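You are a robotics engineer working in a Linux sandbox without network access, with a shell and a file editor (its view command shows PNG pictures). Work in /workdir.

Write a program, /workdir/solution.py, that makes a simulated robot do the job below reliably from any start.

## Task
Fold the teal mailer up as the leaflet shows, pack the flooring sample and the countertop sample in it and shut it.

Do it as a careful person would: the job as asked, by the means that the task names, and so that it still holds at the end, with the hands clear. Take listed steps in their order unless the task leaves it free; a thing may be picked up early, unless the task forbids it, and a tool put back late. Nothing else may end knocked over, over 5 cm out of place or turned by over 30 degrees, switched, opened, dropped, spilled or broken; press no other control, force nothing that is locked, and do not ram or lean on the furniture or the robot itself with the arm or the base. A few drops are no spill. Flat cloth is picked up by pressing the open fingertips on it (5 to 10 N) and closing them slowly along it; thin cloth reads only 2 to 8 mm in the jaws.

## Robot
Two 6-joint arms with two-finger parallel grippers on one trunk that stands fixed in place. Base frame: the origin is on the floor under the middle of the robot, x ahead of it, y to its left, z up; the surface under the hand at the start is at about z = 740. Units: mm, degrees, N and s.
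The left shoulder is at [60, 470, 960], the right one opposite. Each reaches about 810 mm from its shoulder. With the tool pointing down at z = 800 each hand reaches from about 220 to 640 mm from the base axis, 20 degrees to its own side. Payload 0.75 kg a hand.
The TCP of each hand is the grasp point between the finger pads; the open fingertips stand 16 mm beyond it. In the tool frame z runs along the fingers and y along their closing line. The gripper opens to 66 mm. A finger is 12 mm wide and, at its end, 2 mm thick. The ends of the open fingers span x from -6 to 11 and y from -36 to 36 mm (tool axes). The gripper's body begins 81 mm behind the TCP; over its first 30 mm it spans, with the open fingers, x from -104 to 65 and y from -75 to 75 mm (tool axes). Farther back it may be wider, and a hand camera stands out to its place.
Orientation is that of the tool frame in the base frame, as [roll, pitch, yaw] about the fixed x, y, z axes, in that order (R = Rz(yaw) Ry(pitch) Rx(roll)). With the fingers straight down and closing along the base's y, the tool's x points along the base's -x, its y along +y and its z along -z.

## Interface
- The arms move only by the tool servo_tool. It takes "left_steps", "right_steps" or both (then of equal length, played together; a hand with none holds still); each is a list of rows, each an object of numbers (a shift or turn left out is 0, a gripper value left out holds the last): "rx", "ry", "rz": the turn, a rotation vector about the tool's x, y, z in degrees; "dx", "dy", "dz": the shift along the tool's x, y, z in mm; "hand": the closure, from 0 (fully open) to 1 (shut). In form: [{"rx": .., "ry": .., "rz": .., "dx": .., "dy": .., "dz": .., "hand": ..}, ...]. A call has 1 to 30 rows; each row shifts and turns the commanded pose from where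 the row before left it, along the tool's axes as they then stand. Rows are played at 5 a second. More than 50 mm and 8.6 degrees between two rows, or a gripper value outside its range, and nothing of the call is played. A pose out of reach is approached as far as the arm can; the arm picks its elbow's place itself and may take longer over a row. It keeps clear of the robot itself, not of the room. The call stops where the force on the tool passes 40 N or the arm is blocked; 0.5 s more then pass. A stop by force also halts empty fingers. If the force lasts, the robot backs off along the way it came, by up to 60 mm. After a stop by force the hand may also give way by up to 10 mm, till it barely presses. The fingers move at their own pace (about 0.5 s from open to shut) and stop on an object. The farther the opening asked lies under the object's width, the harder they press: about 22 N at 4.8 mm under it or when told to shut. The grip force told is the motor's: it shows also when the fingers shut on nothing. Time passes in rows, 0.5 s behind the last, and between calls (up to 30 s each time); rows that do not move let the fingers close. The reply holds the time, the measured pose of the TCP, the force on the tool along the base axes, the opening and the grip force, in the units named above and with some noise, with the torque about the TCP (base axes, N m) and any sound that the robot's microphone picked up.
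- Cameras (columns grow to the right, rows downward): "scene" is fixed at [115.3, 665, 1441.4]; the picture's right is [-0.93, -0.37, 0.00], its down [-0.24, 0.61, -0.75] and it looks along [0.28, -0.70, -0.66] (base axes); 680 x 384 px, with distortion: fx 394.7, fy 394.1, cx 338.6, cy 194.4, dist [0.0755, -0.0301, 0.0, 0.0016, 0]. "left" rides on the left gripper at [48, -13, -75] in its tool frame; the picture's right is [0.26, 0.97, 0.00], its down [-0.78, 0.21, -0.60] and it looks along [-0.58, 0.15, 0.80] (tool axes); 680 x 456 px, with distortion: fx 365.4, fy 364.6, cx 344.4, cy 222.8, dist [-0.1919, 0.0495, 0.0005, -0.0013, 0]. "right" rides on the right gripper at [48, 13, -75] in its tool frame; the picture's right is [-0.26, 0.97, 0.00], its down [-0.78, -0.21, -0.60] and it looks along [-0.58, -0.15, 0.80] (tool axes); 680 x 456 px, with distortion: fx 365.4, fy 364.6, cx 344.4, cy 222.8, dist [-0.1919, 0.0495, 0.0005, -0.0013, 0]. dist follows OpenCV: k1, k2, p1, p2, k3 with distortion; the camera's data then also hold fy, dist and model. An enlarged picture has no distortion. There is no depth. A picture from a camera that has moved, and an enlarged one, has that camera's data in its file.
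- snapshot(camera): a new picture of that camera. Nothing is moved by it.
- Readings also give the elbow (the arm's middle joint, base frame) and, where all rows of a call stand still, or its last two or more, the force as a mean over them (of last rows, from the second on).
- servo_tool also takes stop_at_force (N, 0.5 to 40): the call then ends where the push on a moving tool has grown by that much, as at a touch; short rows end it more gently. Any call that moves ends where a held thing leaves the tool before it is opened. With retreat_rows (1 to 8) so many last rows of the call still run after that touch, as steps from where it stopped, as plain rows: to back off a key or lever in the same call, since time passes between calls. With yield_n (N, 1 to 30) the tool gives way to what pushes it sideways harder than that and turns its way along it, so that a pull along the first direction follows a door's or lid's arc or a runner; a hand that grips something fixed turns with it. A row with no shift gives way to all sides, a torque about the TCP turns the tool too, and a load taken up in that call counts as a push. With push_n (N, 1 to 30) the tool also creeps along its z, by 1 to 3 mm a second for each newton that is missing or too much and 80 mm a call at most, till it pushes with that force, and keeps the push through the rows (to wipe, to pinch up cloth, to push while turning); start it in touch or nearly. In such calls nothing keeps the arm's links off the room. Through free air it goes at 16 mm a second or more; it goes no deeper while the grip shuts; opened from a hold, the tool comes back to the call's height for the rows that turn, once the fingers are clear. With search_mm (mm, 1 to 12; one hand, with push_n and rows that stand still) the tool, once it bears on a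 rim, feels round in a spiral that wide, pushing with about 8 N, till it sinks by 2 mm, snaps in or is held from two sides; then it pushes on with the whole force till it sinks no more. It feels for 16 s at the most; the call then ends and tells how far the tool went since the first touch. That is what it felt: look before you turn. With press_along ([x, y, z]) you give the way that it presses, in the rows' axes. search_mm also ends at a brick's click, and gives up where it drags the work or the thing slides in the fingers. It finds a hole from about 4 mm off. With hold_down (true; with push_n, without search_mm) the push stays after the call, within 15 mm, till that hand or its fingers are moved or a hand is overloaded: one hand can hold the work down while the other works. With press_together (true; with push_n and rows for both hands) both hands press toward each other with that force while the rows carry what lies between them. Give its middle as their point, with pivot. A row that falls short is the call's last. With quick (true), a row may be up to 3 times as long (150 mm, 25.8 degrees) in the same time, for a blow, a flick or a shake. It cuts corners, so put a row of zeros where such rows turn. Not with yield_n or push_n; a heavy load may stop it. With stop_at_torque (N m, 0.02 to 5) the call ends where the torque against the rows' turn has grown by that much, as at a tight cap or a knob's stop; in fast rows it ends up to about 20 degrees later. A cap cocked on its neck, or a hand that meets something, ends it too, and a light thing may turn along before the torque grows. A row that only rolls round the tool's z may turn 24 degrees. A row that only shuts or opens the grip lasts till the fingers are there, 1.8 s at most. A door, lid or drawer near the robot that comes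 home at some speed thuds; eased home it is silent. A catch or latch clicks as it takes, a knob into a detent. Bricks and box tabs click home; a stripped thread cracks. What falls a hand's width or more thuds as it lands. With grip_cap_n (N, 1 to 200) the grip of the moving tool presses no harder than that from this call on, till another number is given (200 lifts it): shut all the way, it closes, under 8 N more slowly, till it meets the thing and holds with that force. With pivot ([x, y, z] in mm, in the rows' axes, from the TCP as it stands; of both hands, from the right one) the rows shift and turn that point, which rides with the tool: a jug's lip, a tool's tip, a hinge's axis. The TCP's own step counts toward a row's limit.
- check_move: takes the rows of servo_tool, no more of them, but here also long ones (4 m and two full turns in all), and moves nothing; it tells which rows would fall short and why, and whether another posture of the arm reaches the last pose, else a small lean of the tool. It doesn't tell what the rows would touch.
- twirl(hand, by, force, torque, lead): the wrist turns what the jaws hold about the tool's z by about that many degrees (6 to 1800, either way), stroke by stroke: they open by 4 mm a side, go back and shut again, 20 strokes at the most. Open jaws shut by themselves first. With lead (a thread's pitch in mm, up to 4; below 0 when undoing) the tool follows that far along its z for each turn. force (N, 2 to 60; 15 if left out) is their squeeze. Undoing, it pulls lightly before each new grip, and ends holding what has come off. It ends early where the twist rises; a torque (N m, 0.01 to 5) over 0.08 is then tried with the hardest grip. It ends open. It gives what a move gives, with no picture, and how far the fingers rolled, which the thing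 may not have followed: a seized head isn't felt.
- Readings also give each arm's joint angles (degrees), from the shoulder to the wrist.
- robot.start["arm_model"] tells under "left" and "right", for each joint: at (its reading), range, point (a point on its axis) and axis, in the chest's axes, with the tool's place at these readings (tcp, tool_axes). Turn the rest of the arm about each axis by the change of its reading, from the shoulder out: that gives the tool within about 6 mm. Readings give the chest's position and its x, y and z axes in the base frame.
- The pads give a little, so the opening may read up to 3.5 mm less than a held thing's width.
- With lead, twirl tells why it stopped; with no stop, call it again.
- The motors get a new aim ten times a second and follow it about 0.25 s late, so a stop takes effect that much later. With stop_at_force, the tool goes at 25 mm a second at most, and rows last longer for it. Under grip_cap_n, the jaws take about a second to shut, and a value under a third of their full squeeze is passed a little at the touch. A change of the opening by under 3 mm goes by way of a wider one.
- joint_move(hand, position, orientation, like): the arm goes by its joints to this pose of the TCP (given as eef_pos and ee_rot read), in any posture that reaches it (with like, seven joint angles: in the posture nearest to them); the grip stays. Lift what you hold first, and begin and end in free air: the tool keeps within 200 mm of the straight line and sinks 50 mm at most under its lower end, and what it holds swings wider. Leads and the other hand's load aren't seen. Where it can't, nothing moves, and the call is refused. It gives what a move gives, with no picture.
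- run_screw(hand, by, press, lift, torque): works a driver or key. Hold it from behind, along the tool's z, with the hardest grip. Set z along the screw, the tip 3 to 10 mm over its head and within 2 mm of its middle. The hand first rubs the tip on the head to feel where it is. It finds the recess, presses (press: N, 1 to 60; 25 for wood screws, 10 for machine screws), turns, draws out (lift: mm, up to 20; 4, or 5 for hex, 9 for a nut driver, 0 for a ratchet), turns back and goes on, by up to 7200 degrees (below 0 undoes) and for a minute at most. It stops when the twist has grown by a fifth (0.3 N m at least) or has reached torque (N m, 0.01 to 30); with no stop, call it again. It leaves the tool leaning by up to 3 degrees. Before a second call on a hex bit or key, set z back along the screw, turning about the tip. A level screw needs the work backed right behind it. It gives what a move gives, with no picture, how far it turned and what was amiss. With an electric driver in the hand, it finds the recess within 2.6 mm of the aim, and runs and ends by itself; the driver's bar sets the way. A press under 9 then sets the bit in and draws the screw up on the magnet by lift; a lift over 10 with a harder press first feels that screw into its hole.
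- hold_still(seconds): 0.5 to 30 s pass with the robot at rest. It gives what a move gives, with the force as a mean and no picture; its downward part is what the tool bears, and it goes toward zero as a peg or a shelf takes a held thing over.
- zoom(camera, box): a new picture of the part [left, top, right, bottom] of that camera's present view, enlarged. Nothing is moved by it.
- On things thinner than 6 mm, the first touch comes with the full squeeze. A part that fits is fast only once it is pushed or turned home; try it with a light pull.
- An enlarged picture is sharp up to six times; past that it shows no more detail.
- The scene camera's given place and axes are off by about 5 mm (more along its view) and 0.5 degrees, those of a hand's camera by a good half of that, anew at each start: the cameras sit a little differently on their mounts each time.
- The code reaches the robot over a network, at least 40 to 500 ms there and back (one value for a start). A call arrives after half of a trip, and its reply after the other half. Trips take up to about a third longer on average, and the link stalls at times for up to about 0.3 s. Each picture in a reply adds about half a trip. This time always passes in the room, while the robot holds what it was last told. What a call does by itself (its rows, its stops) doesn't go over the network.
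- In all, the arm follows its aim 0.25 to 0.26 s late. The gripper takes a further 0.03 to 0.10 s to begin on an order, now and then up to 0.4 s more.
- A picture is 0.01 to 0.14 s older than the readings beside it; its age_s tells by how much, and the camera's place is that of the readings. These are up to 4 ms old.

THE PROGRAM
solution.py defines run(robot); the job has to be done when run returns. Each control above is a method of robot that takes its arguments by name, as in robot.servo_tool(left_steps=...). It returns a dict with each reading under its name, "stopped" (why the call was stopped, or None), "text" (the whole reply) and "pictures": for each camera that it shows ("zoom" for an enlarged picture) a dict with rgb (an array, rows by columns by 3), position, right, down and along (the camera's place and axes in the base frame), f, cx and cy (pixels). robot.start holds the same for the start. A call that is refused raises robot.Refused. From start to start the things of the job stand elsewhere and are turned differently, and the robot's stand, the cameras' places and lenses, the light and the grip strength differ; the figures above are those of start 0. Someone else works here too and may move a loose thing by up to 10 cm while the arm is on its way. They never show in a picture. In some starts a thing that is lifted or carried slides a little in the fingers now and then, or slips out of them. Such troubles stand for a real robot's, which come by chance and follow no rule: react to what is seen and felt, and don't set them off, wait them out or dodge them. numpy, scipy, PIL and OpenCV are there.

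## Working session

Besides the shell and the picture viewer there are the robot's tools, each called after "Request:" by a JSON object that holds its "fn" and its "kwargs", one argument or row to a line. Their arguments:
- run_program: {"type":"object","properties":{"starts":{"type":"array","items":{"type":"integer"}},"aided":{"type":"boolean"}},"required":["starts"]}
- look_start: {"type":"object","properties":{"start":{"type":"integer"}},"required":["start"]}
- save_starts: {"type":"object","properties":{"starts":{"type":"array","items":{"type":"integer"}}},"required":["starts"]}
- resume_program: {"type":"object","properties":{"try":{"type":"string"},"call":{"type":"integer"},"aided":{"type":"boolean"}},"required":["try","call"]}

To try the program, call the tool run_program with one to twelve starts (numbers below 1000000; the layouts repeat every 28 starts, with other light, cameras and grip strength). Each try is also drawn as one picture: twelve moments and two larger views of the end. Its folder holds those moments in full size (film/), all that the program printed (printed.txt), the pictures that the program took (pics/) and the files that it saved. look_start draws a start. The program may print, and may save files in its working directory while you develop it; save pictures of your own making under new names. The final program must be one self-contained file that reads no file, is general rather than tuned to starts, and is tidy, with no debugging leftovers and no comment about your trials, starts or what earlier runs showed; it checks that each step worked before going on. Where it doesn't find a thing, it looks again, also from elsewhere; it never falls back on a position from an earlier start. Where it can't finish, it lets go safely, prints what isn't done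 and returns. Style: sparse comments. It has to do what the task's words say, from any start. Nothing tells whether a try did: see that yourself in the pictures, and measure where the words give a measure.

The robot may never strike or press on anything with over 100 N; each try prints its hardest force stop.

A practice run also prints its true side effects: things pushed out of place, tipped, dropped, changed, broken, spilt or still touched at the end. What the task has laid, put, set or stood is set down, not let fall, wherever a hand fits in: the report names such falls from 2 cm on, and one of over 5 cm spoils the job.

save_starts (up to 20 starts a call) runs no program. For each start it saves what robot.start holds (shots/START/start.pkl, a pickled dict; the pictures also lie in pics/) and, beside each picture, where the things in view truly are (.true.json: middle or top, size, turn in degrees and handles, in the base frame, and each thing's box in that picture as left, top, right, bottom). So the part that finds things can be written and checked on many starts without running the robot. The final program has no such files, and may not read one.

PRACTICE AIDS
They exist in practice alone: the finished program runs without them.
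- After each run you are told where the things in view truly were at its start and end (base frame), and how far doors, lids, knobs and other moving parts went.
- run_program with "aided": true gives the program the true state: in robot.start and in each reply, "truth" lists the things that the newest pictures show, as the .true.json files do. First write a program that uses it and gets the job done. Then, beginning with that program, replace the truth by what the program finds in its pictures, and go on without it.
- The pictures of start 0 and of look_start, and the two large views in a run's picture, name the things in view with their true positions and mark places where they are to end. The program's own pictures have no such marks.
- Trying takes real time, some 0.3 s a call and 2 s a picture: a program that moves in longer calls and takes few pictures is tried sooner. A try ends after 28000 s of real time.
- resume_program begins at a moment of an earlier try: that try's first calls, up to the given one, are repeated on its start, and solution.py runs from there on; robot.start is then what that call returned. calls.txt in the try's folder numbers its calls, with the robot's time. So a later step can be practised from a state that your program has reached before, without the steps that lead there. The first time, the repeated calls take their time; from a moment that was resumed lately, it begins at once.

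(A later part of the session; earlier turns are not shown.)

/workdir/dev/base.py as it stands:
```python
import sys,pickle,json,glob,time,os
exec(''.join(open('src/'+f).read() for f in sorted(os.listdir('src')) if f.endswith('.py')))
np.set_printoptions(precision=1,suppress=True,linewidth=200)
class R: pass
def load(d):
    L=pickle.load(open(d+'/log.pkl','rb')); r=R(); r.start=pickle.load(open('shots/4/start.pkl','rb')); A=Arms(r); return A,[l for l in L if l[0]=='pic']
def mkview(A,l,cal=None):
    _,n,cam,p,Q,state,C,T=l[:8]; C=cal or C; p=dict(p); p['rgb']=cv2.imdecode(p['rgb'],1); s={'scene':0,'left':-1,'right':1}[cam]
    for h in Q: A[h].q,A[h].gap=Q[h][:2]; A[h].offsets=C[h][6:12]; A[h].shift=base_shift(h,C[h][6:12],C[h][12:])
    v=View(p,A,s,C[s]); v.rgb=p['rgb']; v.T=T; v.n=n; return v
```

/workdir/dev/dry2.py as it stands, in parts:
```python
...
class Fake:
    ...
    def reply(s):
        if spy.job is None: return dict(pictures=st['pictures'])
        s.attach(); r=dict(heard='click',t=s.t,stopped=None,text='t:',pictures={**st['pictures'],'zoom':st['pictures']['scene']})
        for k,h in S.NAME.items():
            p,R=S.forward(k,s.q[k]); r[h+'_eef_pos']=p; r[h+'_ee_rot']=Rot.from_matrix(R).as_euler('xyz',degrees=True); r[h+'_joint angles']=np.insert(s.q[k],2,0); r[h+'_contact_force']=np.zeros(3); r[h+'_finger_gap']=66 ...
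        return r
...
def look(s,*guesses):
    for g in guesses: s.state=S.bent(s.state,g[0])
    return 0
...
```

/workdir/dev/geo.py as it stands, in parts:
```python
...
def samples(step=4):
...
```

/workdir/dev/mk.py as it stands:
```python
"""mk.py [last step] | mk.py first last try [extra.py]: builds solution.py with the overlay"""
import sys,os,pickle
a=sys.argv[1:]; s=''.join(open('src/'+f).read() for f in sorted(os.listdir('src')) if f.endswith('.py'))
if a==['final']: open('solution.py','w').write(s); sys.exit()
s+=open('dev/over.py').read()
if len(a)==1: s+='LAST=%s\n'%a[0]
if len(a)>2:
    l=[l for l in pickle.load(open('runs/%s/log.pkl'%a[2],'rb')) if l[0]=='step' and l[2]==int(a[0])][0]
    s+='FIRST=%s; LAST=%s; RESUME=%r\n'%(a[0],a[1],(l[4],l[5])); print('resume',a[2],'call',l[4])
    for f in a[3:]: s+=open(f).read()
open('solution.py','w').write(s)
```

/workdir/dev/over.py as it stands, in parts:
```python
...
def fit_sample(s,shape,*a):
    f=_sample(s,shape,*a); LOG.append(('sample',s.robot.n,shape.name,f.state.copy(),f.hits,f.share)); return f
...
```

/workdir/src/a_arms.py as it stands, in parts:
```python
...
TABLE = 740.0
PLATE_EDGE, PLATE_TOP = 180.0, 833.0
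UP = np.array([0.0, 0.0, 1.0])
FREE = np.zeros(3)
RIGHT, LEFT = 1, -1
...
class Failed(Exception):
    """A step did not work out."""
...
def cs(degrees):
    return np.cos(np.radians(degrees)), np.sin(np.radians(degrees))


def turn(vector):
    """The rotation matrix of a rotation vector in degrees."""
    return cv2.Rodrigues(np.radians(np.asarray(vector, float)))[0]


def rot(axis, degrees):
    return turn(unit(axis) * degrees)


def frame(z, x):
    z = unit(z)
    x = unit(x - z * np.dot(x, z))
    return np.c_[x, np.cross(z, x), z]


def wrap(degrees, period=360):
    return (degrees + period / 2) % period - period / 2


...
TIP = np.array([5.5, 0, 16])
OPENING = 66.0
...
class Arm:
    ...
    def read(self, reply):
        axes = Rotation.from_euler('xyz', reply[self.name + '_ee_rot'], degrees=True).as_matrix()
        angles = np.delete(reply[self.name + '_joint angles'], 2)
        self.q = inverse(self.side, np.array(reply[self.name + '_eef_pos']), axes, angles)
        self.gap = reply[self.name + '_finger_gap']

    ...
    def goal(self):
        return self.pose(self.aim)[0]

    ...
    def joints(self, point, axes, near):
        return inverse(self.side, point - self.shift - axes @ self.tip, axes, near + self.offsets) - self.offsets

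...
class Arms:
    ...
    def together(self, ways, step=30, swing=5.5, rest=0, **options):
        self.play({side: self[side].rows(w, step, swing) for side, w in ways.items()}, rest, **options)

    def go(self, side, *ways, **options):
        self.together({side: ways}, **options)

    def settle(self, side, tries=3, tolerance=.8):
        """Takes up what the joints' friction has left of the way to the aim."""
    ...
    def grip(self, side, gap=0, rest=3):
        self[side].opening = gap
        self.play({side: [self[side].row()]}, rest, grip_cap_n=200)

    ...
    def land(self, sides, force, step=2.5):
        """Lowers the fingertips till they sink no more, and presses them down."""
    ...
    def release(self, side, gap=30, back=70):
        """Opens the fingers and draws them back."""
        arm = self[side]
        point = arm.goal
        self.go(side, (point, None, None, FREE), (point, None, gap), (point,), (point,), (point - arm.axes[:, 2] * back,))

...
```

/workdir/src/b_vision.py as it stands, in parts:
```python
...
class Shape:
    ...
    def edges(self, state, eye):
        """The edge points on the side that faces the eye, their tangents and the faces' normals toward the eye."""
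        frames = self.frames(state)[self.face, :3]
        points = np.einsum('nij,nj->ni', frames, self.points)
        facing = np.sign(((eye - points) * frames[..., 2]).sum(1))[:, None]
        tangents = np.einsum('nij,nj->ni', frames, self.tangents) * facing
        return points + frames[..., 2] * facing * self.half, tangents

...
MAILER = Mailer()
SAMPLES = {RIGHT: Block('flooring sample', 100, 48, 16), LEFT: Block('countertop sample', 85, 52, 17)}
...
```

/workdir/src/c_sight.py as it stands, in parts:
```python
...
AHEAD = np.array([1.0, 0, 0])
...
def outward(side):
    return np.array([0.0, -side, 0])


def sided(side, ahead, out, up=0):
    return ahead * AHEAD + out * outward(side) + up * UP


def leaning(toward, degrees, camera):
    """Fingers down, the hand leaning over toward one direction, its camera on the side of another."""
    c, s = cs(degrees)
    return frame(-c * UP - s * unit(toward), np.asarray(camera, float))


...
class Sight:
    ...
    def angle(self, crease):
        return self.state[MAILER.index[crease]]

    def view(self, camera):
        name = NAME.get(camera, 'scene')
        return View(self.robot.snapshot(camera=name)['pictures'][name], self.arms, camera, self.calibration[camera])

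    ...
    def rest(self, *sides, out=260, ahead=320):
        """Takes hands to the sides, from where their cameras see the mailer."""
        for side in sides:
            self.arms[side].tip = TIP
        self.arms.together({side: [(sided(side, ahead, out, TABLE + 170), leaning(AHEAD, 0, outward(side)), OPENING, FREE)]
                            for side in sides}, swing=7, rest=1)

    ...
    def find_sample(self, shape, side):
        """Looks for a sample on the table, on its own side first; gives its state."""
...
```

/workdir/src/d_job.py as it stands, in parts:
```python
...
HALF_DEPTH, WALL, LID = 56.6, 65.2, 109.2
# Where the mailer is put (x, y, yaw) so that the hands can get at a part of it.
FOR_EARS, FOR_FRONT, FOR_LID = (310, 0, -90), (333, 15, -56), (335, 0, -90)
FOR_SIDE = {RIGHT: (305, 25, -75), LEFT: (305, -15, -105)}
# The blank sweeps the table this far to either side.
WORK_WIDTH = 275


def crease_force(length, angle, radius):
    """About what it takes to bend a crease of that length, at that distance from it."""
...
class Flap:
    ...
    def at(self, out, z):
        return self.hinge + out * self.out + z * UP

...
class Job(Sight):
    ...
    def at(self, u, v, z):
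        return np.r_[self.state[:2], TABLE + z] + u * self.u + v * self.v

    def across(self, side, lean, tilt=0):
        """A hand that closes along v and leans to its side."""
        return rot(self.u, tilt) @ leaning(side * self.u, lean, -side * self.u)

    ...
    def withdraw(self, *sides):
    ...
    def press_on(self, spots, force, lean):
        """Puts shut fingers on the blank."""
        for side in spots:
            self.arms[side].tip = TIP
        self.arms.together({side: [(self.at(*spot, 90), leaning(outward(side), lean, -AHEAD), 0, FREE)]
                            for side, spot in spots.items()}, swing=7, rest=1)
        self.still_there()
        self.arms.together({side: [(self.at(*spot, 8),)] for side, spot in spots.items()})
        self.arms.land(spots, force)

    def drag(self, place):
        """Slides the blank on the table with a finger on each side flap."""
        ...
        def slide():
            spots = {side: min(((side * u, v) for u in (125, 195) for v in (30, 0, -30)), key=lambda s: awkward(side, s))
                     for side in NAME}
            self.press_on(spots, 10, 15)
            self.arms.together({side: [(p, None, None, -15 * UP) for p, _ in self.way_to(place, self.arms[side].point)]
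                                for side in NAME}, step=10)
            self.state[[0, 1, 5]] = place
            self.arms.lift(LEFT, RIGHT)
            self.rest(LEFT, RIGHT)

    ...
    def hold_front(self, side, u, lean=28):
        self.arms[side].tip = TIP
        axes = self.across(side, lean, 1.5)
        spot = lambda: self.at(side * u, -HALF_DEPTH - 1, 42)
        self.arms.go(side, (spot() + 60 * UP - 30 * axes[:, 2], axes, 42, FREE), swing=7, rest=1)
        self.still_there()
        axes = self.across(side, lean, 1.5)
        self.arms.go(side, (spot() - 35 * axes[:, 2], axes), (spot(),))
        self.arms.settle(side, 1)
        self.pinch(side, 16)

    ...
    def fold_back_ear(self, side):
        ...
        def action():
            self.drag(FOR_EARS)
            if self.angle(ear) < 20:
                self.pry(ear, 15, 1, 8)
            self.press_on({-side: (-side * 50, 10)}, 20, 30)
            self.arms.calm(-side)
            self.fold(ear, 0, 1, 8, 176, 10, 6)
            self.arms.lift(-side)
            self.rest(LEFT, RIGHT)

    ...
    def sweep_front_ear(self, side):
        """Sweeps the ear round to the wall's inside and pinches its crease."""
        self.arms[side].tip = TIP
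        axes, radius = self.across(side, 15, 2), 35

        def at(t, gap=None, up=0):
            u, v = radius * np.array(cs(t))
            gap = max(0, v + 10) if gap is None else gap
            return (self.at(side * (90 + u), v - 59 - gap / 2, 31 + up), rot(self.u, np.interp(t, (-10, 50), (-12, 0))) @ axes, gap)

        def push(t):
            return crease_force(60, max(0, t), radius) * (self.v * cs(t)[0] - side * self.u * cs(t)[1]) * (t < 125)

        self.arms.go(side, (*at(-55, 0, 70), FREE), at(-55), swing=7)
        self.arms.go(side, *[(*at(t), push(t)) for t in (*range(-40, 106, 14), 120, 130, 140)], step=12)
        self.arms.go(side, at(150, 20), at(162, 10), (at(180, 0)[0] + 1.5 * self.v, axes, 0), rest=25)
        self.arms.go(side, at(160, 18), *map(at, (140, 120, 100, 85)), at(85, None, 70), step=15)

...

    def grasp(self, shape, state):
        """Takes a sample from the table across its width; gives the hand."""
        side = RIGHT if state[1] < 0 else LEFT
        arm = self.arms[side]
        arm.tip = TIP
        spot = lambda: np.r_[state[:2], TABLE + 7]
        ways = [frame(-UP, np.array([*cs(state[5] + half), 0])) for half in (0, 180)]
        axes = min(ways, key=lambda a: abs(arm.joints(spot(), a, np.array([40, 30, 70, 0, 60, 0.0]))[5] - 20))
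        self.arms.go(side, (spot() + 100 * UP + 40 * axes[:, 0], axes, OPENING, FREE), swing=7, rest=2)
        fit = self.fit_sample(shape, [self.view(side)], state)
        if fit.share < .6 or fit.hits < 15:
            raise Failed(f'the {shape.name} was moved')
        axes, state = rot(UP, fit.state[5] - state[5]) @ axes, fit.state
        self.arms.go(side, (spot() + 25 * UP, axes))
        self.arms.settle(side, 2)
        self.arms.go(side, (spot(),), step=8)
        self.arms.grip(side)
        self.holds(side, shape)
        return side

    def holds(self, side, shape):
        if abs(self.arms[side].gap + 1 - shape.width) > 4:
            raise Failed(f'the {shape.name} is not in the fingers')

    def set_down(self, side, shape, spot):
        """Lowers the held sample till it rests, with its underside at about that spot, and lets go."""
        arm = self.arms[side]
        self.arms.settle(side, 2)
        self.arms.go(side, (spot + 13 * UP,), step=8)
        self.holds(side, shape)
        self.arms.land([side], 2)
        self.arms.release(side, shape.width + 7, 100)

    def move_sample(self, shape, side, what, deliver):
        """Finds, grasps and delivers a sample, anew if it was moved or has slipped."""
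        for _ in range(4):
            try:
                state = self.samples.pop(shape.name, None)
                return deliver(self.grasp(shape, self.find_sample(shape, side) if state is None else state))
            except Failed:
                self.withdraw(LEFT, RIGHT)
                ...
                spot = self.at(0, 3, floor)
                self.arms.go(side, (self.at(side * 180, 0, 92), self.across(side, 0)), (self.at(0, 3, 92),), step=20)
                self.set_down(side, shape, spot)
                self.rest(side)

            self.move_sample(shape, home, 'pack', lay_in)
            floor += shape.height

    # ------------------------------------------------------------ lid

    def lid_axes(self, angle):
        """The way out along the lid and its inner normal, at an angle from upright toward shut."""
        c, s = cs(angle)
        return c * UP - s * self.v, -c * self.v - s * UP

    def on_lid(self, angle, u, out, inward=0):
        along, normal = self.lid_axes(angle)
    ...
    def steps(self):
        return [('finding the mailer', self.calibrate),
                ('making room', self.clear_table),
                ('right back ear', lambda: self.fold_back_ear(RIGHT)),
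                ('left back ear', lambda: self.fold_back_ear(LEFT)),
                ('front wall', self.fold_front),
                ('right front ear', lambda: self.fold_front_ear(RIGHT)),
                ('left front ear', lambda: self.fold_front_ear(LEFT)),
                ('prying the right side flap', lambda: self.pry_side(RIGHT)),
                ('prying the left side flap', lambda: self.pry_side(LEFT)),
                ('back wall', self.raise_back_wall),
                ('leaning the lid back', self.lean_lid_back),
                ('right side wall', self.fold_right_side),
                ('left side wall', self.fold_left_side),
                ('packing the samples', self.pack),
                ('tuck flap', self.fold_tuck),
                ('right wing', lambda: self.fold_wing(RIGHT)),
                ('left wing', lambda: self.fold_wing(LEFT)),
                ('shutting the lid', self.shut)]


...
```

```bash
cd /workdir && python3 - <<'E'
s=open('src/d_job.py').read()
s=s.replace("FOR_EARS, FOR_FRONT, FOR_LID = (310, 0, -90), (333, 15, -56), (335, 0, -90)","FOR_BACK, FOR_EARS, FOR_FRONT, FOR_LID = (305, 0, -90), (316, 0, -90), (333, 15, -56), (340, 0, -90)")
s=s.replace("""            self.drag(FOR_EARS)
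            if self.angle(ear) < 20:""","""            self.drag(FOR_BACK)
            if self.angle(ear) < 20:""")
s=s.replace("self.across(side, lean, 1.5)","self.across(side, lean)").replace("-HALF_DEPTH - 1, 42)","-HALF_DEPTH - 1, 46)")
s=s.replace("np.interp(t, (-10, 50), (-12, 0))","np.interp(t, (-10, 50), (-17, 0))").replace("(*at(-55, 0, 70), FREE), at(-55)","(*at(-42, 0, 70), FREE), at(-42)").replace("range(-40, 106, 14)","range(-25, 106, 13)")
s=s.replace("FOR_SIDE = {RIGHT: (305, 25, -75)","FOR_SIDE = {RIGHT: (308, 25, -75)")
open('src/d_job.py','w').write(s)
E
python3 dev/mk.py && python3 dev/dry2.py 4 | grep -a "plate"; for n in 22 20 17 6 19 25 21; do echo == $n; python3 dev/dry2.py $n | egrep "making|finding|right back|packing|Failed"; done
```

```text
right front ear ..160 56s rplate=12@sweep_front_ear:1074 lplate=10@pinch:945
left front ear ..171 39s rplate=10@pinch:945 lplate=12@sweep_front_ear:1074
back wall ..217 38s rplate=10@pinch:945 lplate=9@raise_back_wall:1125 llim2=10@haul_back_wall:1111
leaning the lid back ..222 24s rreach=20@lean_lid_back:1144 lplate=11@lean_lid_back:1143
right side wall ..240 75s lplate=18@ease_back_wall:1133 hands=13@roll_side:1183
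== 22
finding the mailer ..25 75s 
making room ..47 58s 
right back ear ..85 77s hands=26@fold:1028 rlim2=10@pry:1008
packing the samples ..327 78s 
== 20
finding the mailer ..25 75s 
making room ..47 59s 
right back ear ..85 74s hands=26@fold:1028 rlim2=10@pry:1008
packing the samples ..326 77s 
== 17
finding the mailer ..25 75s 
making room ..47 57s 
right back ear ..85 75s hands=26@fold:1028 rlim2=10@pry:1008
packing the samples ..326 76s 
== 6
finding the mailer ..25 75s 
making room ..61 79s 
right back ear ..99 74s hands=26@fold:1028 rlim2=10@pry:1008
packing the samples ..340 75s 
== 19
finding the mailer ..25 75s rplate=16@tour:710 lplate=15@tour:710
making room ..48 63s 
right back ear ..86 74s rplate=0@press_on:916 hands=26@fold:1028 rlim2=10@pry:1008
packing the samples ..327 75s 
== 25
finding the mailer ..25 75s rplate=15@tour:710 lplate=16@tour:710
making room ..48 62s 
right back ear ..86 72s hands=26@fold:1028 rlim2=10@pry:1008
packing the samples ..327 76s lplate=-11@grasp:1251
== 21
finding the mailer ..25 75s 
making room ..47 60s 
right back ear ..85 74s hands=26@fold:1028 rlim2=10@pry:1008
packing the samples ..326 75s 
```

```bash
cd /workdir && python3 - <<'E'
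s=open('src/d_job.py').read()
s=s.replace('''WORK_WIDTH = 275
''','''WORK_WIDTH = 275
# Nearer to the robot's plate than this, a hand on the table has to lean away from it.
NEAR = PLATE_EDGE + 90
''')
s=s.replace('''        self.arms.together({side: [(self.at(*spot, 90), leaning(outward(side), lean, -AHEAD), 0, FREE)]
                            for side, spot in spots.items()}, swing=7, rest=1)
''','''        axes = {side: leaning(sided(side, 2 * (self.at(*spot, 0)[0] < NEAR), 1), lean, -AHEAD) for side, spot in spots.items()}
        self.arms.together({side: [(self.at(*spot, 90), axes[side], 0, FREE)] for side, spot in spots.items()}, swing=7, rest=1)
''')
s=s.replace("for v in (30, 0, -30))","for v in (40, 0, -35))")
a=s.index("    def grasp(self"); b=s.index("    # ------------------------------------------------------------ lid")
s=s[:a]+'''    def grasp(self, shape, state):
        """Takes a sample from the table across its width; gives the hand."""
        side = RIGHT if state[1] < 0 else LEFT
        arm = self.arms[side]
        arm.tip = TIP
        spot = lambda: np.r_[state[:2], TABLE + 8]
        ways = [frame(-UP, np.array([*cs(state[5] + half), 0])) for half in (0, 180)]
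        axes = min(ways, key=lambda a: abs(arm.joints(spot(), a, np.array([40, 30, 70, 0, 60, 0.0]))[5] - 20))
        if state[0] < NEAR:
            length, width = axes[:, 0], axes[:, 1]
            axes = turn(np.cross(UP, 30 * length[0] * length + 10 * width[0] * width)) @ axes
        self.arms.go(side, (spot() - 100 * axes[:, 2] + 40 * axes[:, 0], axes, OPENING, FREE), swing=7, rest=2)
        fit = self.fit_sample(shape, [self.view(side)], state)
        if fit.share < .6 or fit.hits < 15:
            raise Failed(f'the {shape.name} was moved')
        axes, state = rot(UP, fit.state[5] - state[5]) @ axes, fit.state
        self.arms.go(side, (spot() + 60 * UP, axes), (spot() + 25 * UP,))
        self.arms.settle(side, 2)
        self.arms.go(side, (spot(),), step=8)
        self.arms.grip(side)
        self.holds(side, shape)
        return side

    def holds(self, side, shape):
        if abs(self.arms[side].gap + 1 - shape.width) > 4:
            raise Failed(f'the {shape.name} is not in the fingers')

    def set_down(self, side, shape, spot):
        """Lowers the held sample till it rests, with its underside at about that spot, and lets go."""
        self.arms.settle(side, 2)
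        self.arms.go(side, (spot + 14 * UP,), step=8)
        self.holds(side, shape)
        self.arms.land([side], 2)
        self.arms.release(side, shape.width + 7, 100)

    def park(self, side, shape):
        """Lays the held sample lengthwise beside the working area."""
        arm, blank_edges = self.arms[side], MAILER.edges(self.state, UP)[0]
        spots = [sided(side, x, WORK_WIDTH + shape.width / 2 + 5, TABLE) for x in range(300, 500, 10)]
        crowded = lambda p: (np.abs(blank_edges - p)[:, :2] < (shape.length / 2 + 10, shape.width / 2 + 15)).all(1).any()
        spot = min(spots, key=lambda p: abs(p[0] - arm.goal[0]) + 1000 * crowded(p))
        heading = np.degrees(np.arctan2(arm.axes[1, 0], arm.axes[0, 0]))
        self.arms.go(side, (arm.goal + 20 * UP,), (spot + 28 * UP, rot(UP, -wrap(heading, 180)) @ arm.axes), step=15)
        self.set_down(side, shape, spot)
        self.samples[shape.name] = np.r_[spot, 0, 0, 0]

    def lay_in(self, side, shape, height):
        self.arms.go(side, (self.arms[side].goal + 25 * UP,), step=15)
        self.arms.go(side, (self.at(side * 200, -10, 33), self.across(side, 0)), step=25)
        self.holds(side, shape)
        self.look()
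        self.arms.go(side, (self.at(side * 180, 0, 93), self.across(side, 0)), (self.at(0, 3, 93),), step=20)
        self.set_down(side, shape, self.at(0, 3, height))

    def locate(self, shape, home):
        state = self.samples.pop(shape.name, None)
        return self.find_sample(shape, home) if state is None else state

    def make_room(self):
        """Moves aside the samples that lie where the blank will be swung."""
        for home, shape in SAMPLES.items():
            for _ in range(5):
                state = self.locate(shape, home)
                if np.abs(shape.edges(state, UP)[0][:, 1]).min() > WORK_WIDTH:
                    self.samples[shape.name] = state
                    break
                try:
                    self.park(self.grasp(shape, state), shape)
                except Failed:
                    self.withdraw(LEFT, RIGHT)
            else:
                raise Failed(f'could not move the {shape.name} aside')
            self.rest(LEFT, RIGHT)
        self.look()

    def pack(self):
        height = 3
        for home, shape in SAMPLES.items():
            for _ in range(6):
                state = self.locate(shape, home)
                try:
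                    side = self.grasp(shape, state)
                    if state[0] >= NEAR:
                        self.lay_in(side, shape, height)
                        break
                    self.park(side, shape)
                except Failed:
                    self.withdraw(LEFT, RIGHT)
            else:
                raise Failed(f'could not pack the {shape.name}')
            self.rest(LEFT, RIGHT)
            height += shape.height

'''+s[b:]
s=s.replace("self.clear_table","self.make_room")
open('src/d_job.py','w').write(s)
E
python3 dev/mk.py; for n in 19 25 5 3 7 18 10 24; do echo == $n; python3 dev/dry2.py $n | egrep "making|right back|packing|Failed|CRASH"; done; python3 dev/mk.py 8
```

```text
== 19
   Failed: the countertop sample is not in the fingers [('make_room', 1305), ('grasp', 1258), ('holds', 1263), ('init', 1499)]
   Failed: the countertop sample is not in the fingers [('make_room', 1305), ('grasp', 1258), ('holds', 1263), ('init', 1499)]
   Failed: the countertop sample is not in the fingers [('make_room', 1305), ('grasp', 1258), ('holds', 1263), ('init', 1499)]
   Failed: the countertop sample is not in the fingers [('make_room', 1305), ('grasp', 1258), ('holds', 1263), ('init', 1499)]
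   Failed: the countertop sample is not in the fingers [('make_room', 1305), ('grasp', 1258), ('holds', 1263), ('init', 1499)]
   Failed: could not move the countertop sample aside [('make_room', 1309), ('init', 1499)]
FAILED making room could not move the countertop sample aside
== 25
   Failed: the flooring sample is not in the fingers [('make_room', 1305), ('grasp', 1258), ('holds', 1263), ('init', 1499)]
   Failed: the flooring sample is not in the fingers [('make_room', 1305), ('grasp', 1258), ('holds', 1263), ('init', 1499)]
   Failed: the flooring sample is not in the fingers [('make_room', 1305), ('grasp', 1258), ('holds', 1263), ('init', 1499)]
   Failed: the flooring sample is not in the fingers [('make_room', 1305), ('grasp', 1258), ('holds', 1263), ('init', 1499)]
   Failed: the flooring sample is not in the fingers [('make_room', 1305), ('grasp', 1258), ('holds', 1263), ('init', 1499)]
   Failed: could not move the flooring sample aside [('make_room', 1309), ('init', 1499)]
FAILED making room could not move the flooring sample aside
== 5
   Failed: the flooring sample is not in the fingers [('make_room', 1305), ('grasp', 1258), ('holds', 1263), ('init', 1499)]
   Failed: the flooring sample is not in the fingers [('make_room', 1305), ('grasp', 1258), ('holds', 1263), ('init', 1499)]
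   Failed: the flooring sample is not in the fingers [('make_room', 1305), ('grasp', 1258), ('holds', 1263), ('init', 1499)]
   Failed: the flooring sample is not in the fingers [('make_room', 1305), ('grasp', 1258), ('holds', 1263), ('init', 1499)]
   Failed: the flooring sample is not in the fingers [('make_room', 1305), ('grasp', 1258), ('holds', 1263), ('init', 1499)]
   Failed: could not move the flooring sample aside [('make_room', 1309), ('init', 1499)]
FAILED making room could not move the flooring sample aside
== 3
   Failed: the countertop sample is not in the fingers [('make_room', 1305), ('grasp', 1258), ('holds', 1263), ('init', 1499)]
   Failed: the countertop sample is not in the fingers [('make_room', 1305), ('grasp', 1258), ('holds', 1263), ('init', 1499)]
   Failed: the countertop sample is not in the fingers [('make_room', 1305), ('grasp', 1258), ('holds', 1263), ('init', 1499)]
   Failed: the countertop sample is not in the fingers [('make_room', 1305), ('grasp', 1258), ('holds', 1263), ('init', 1499)]
   Failed: the countertop sample is not in the fingers [('make_room', 1305), ('grasp', 1258), ('holds', 1263), ('init', 1499)]
   Failed: could not move the countertop sample aside [('make_room', 1309), ('init', 1499)]
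FAILED making room could not move the countertop sample aside
== 7
   Failed: the flooring sample is not in the fingers [('make_room', 1305), ('grasp', 1258), ('holds', 1263), ('init', 1499)]
   Failed: the flooring sample is not in the fingers [('make_room', 1305), ('grasp', 1258), ('holds', 1263), ('init', 1499)]
   Failed: the flooring sample is not in the fingers [('make_room', 1305), ('grasp', 1258), ('holds', 1263), ('init', 1499)]
   Failed: the flooring sample is not in the fingers [('make_room', 1305), ('grasp', 1258), ('holds', 1263), ('init', 1499)]
   Failed: the flooring sample is not in the fingers [('make_room', 1305), ('grasp', 1258), ('holds', 1263), ('init', 1499)]
   Failed: could not move the flooring sample aside [('make_room', 1309), ('init', 1499)]
FAILED making room could not move the flooring sample aside
== 18
making room ..33 36s 
right back ear ..71 73s hands=26@fold:1030 rlim2=10@pry:1010
   Failed: the flooring sample is not in the fingers [('pack', 1319), ('grasp', 1258), ('holds', 1263), ('init', 1499)]
   Failed: the flooring sample is not in the fingers [('pack', 1319), ('grasp', 1258), ('holds', 1263), ('init', 1499)]
   Failed: the flooring sample is not in the fingers [('pack', 1319), ('grasp', 1258), ('holds', 1263), ('init', 1499)]
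   Failed: the flooring sample is not in the fingers [('pack', 1319), ('grasp', 1258), ('holds', 1263), ('init', 1499)]
   Failed: the flooring sample is not in the fingers [('pack', 1319), ('grasp', 1258), ('holds', 1263), ('init', 1499)]
   Failed: the flooring sample is not in the fingers [('pack', 1319), ('grasp', 1258), ('holds', 1263), ('init', 1499)]
   Failed: could not pack the flooring sample [('pack', 1327), ('init', 1499)]
FAILED packing the samples could not pack the flooring sample
== 10
   Failed: the countertop sample is not in the fingers [('make_room', 1305), ('grasp', 1258), ('holds', 1263), ('init', 1499)]
   Failed: the countertop sample is not in the fingers [('make_room', 1305), ('grasp', 1258), ('holds', 1263), ('init', 1499)]
   Failed: the countertop sample is not in the fingers [('make_room', 1305), ('grasp', 1258), ('holds', 1263), ('init', 1499)]
   Failed: the countertop sample is not in the fingers [('make_room', 1305), ('grasp', 1258), ('holds', 1263), ('init', 1499)]
   Failed: the countertop sample is not in the fingers [('make_room', 1305), ('grasp', 1258), ('holds', 1263), ('init', 1499)]
   Failed: could not move the countertop sample aside [('make_room', 1309), ('init', 1499)]
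FAILED making room could not move the countertop sample aside
== 24
making room ..33 36s 
right back ear ..71 74s hands=26@fold:1030 rlim2=10@pry:1010
   Failed: the flooring sample is not in the fingers [('pack', 1319), ('grasp', 1258), ('holds', 1263), ('init', 1499)]
   Failed: the flooring sample is not in the fingers [('pack', 1319), ('grasp', 1258), ('holds', 1263), ('init', 1499)]
   Failed: the flooring sample is not in the fingers [('pack', 1319), ('grasp', 1258), ('holds', 1263), ('init', 1499)]
   Failed: the flooring sample is not in the fingers [('pack', 1319), ('grasp', 1258), ('holds', 1263), ('init', 1499)]
   Failed: the flooring sample is not in the fingers [('pack', 1319), ('grasp', 1258), ('holds', 1263), ('init', 1499)]
   Failed: the flooring sample is not in the fingers [('pack', 1319), ('grasp', 1258), ('holds', 1263), ('init', 1499)]
   Failed: could not pack the flooring sample [('pack', 1327), ('init', 1499)]
FAILED packing the samples could not pack the flooring sampleTraceback (most recent call last):
  File "/workdir/dev/dry2.py", line 64, in <module>
    f=Fake(); spy=S.Spy(f); S.DRY=f; S.run(spy)
                                     ~~~~~^^^^^
  File "/workdir/solution.py", line 1506, in run
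    LOG.append(('step',spy.n,k,name,spy.moved,dump(j))); step()
                                                         ~~~~^^
  File "/workdir/solution.py", line 1309, in make_room
    raise Failed(f'could not move the {shape.name} aside')
solution.Failed: could not move the countertop sample aside
Traceback (most recent call last):
  File "/workdir/dev/dry2.py", line 64, in <module>
    f=Fake(); spy=S.Spy(f); S.DRY=f; S.run(spy)
                                     ~~~~~^^^^^
  File "/workdir/solution.py", line 1506, in run
    LOG.append(('step',spy.n,k,name,spy.moved,dump(j))); step()
                                                         ~~~~^^
  File "/workdir/solution.py", line 1309, in make_room
    raise Failed(f'could not move the {shape.name} aside')
solution.Failed: could not move the flooring sample aside
Traceback (most recent call last):
  File "/workdir/dev/dry2.py", line 64, in <module>
    f=Fake(); spy=S.Spy(f); S.DRY=f; S.run(spy)
                                     ~~~~~^^^^^
  File "/workdir/solution.py", line 1506, in run
    LOG.append(('step',spy.n,k,name,spy.moved,dump(j))); step()
                                                         ~~~~^^
  File "/workdir/solution.py", line 1309, in make_room
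    raise Failed(f'could not move the {shape.name} aside')
solution.Failed: could not move the flooring sample aside
Traceback (most recent call last):
  File "/workdir/dev/dry2.py", line 64, in <module>
    f=Fake(); spy=S.Spy(f); S.DRY=f; S.run(spy)
                                     ~~~~~^^^^^
  File "/workdir/solution.py", line 1506, in run
    LOG.append(('step',spy.n,k,name,spy.moved,dump(j))); step()
                                                         ~~~~^^
  File "/workdir/solution.py", line 1309, in make_room
    raise Failed(f'could not move the {shape.name} aside')
solution.Failed: could not move the countertop sample aside
Traceback (most recent call last):
  File "/workdir/dev/dry2.py", line 64, in <module>
    f=Fake(); spy=S.Spy(f); S.DRY=f; S.run(spy)
                                     ~~~~~^^^^^
  File "/workdir/solution.py", line 1506, in run
    LOG.append(('step',spy.n,k,name,spy.moved,dump(j))); step()
                                                         ~~~~^^
  File "/workdir/solution.py", line 1309, in make_room
    raise Failed(f'could not move the {shape.name} aside')
solution.Failed: could not move the flooring sample aside
Traceback (most recent call last):
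  File "/workdir/dev/dry2.py", line 64, in <module>
    f=Fake(); spy=S.Spy(f); S.DRY=f; S.run(spy)
                                     ~~~~~^^^^^
  File "/workdir/solution.py", line 1506, in run
    LOG.append(('step',spy.n,k,name,spy.moved,dump(j))); step()
                                                         ~~~~^^
  File "/workdir/solution.py", line 1327, in pack
    raise Failed(f'could not pack the {shape.name}')
solution.Failed: could not pack the flooring sample
Traceback (most recent call last):
  File "/workdir/dev/dry2.py", line 64, in <module>
    f=Fake(); spy=S.Spy(f); S.DRY=f; S.run(spy)
                                     ~~~~~^^^^^
  File "/workdir/solution.py", line 1506, in run
    LOG.append(('step',spy.n,k,name,spy.moved,dump(j))); step()
                                                         ~~~~^^
  File "/workdir/solution.py", line 1309, in make_room
    raise Failed(f'could not move the {shape.name} aside')
solution.Failed: could not move the countertop sample aside
Traceback (most recent call last):
  File "/workdir/dev/dry2.py", line 64, in <module>
    f=Fake(); spy=S.Spy(f); S.DRY=f; S.run(spy)
                                     ~~~~~^^^^^
  File "/workdir/solution.py", line 1506, in run
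    LOG.append(('step',spy.n,k,name,spy.moved,dump(j))); step()
                                                         ~~~~^^
  File "/workdir/solution.py", line 1327, in pack
    raise Failed(f'could not pack the {shape.name}')
solution.Failed: could not pack the flooring sample
```

```bash
cd /workdir && sed -i "s/49. if 'sample' in str(spy.where())/49. if any(w[0] in('pack','make_room') for w in spy.where())/" dev/dry2.py && python3 dev/mk.py; for n in 19 25 5 3 7 18 10 24; do echo == $n; python3 dev/dry2.py $n 2>&1 | egrep "making|right back|packing|Failed|CRASH" | head -4 | cut -c1-150; done; python3 dev/mk.py 8
```

```text
== 19
making room ..49 64s 
right back ear ..87 74s hands=26@fold:1030 rlim2=10@pry:1010
packing the samples ..329 77s 
== 25
making room ..49 63s 
right back ear ..87 72s hands=26@fold:1030 rlim2=10@pry:1010
packing the samples ..344 96s lplate=13@grasp:1256
== 5
making room ..48 59s 
right back ear ..86 73s hands=26@fold:1030 rlim2=10@pry:1010
packing the samples ..343 98s 
== 3
making room ..48 60s 
right back ear ..86 72s hands=26@fold:1030 rlim2=10@pry:1010
packing the samples ..328 77s 
== 7
making room ..48 59s 
right back ear ..86 74s hands=26@fold:1030 rlim2=10@pry:1010
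packing the samples ..328 77s 
== 18
making room ..33 36s 
right back ear ..71 73s hands=26@fold:1030 rlim2=10@pry:1010
packing the samples ..313 78s 
== 10
making room ..48 58s 
right back ear ..86 75s hands=26@fold:1030 rlim2=10@pry:1010
packing the samples ..328 77s 
== 24
making room ..33 36s 
right back ear ..71 74s hands=26@fold:1030 rlim2=10@pry:1010
packing the samples ..313 77s 
```

```bash
cd /workdir && python3 dev/mk.py
```

```text
(no output)
```

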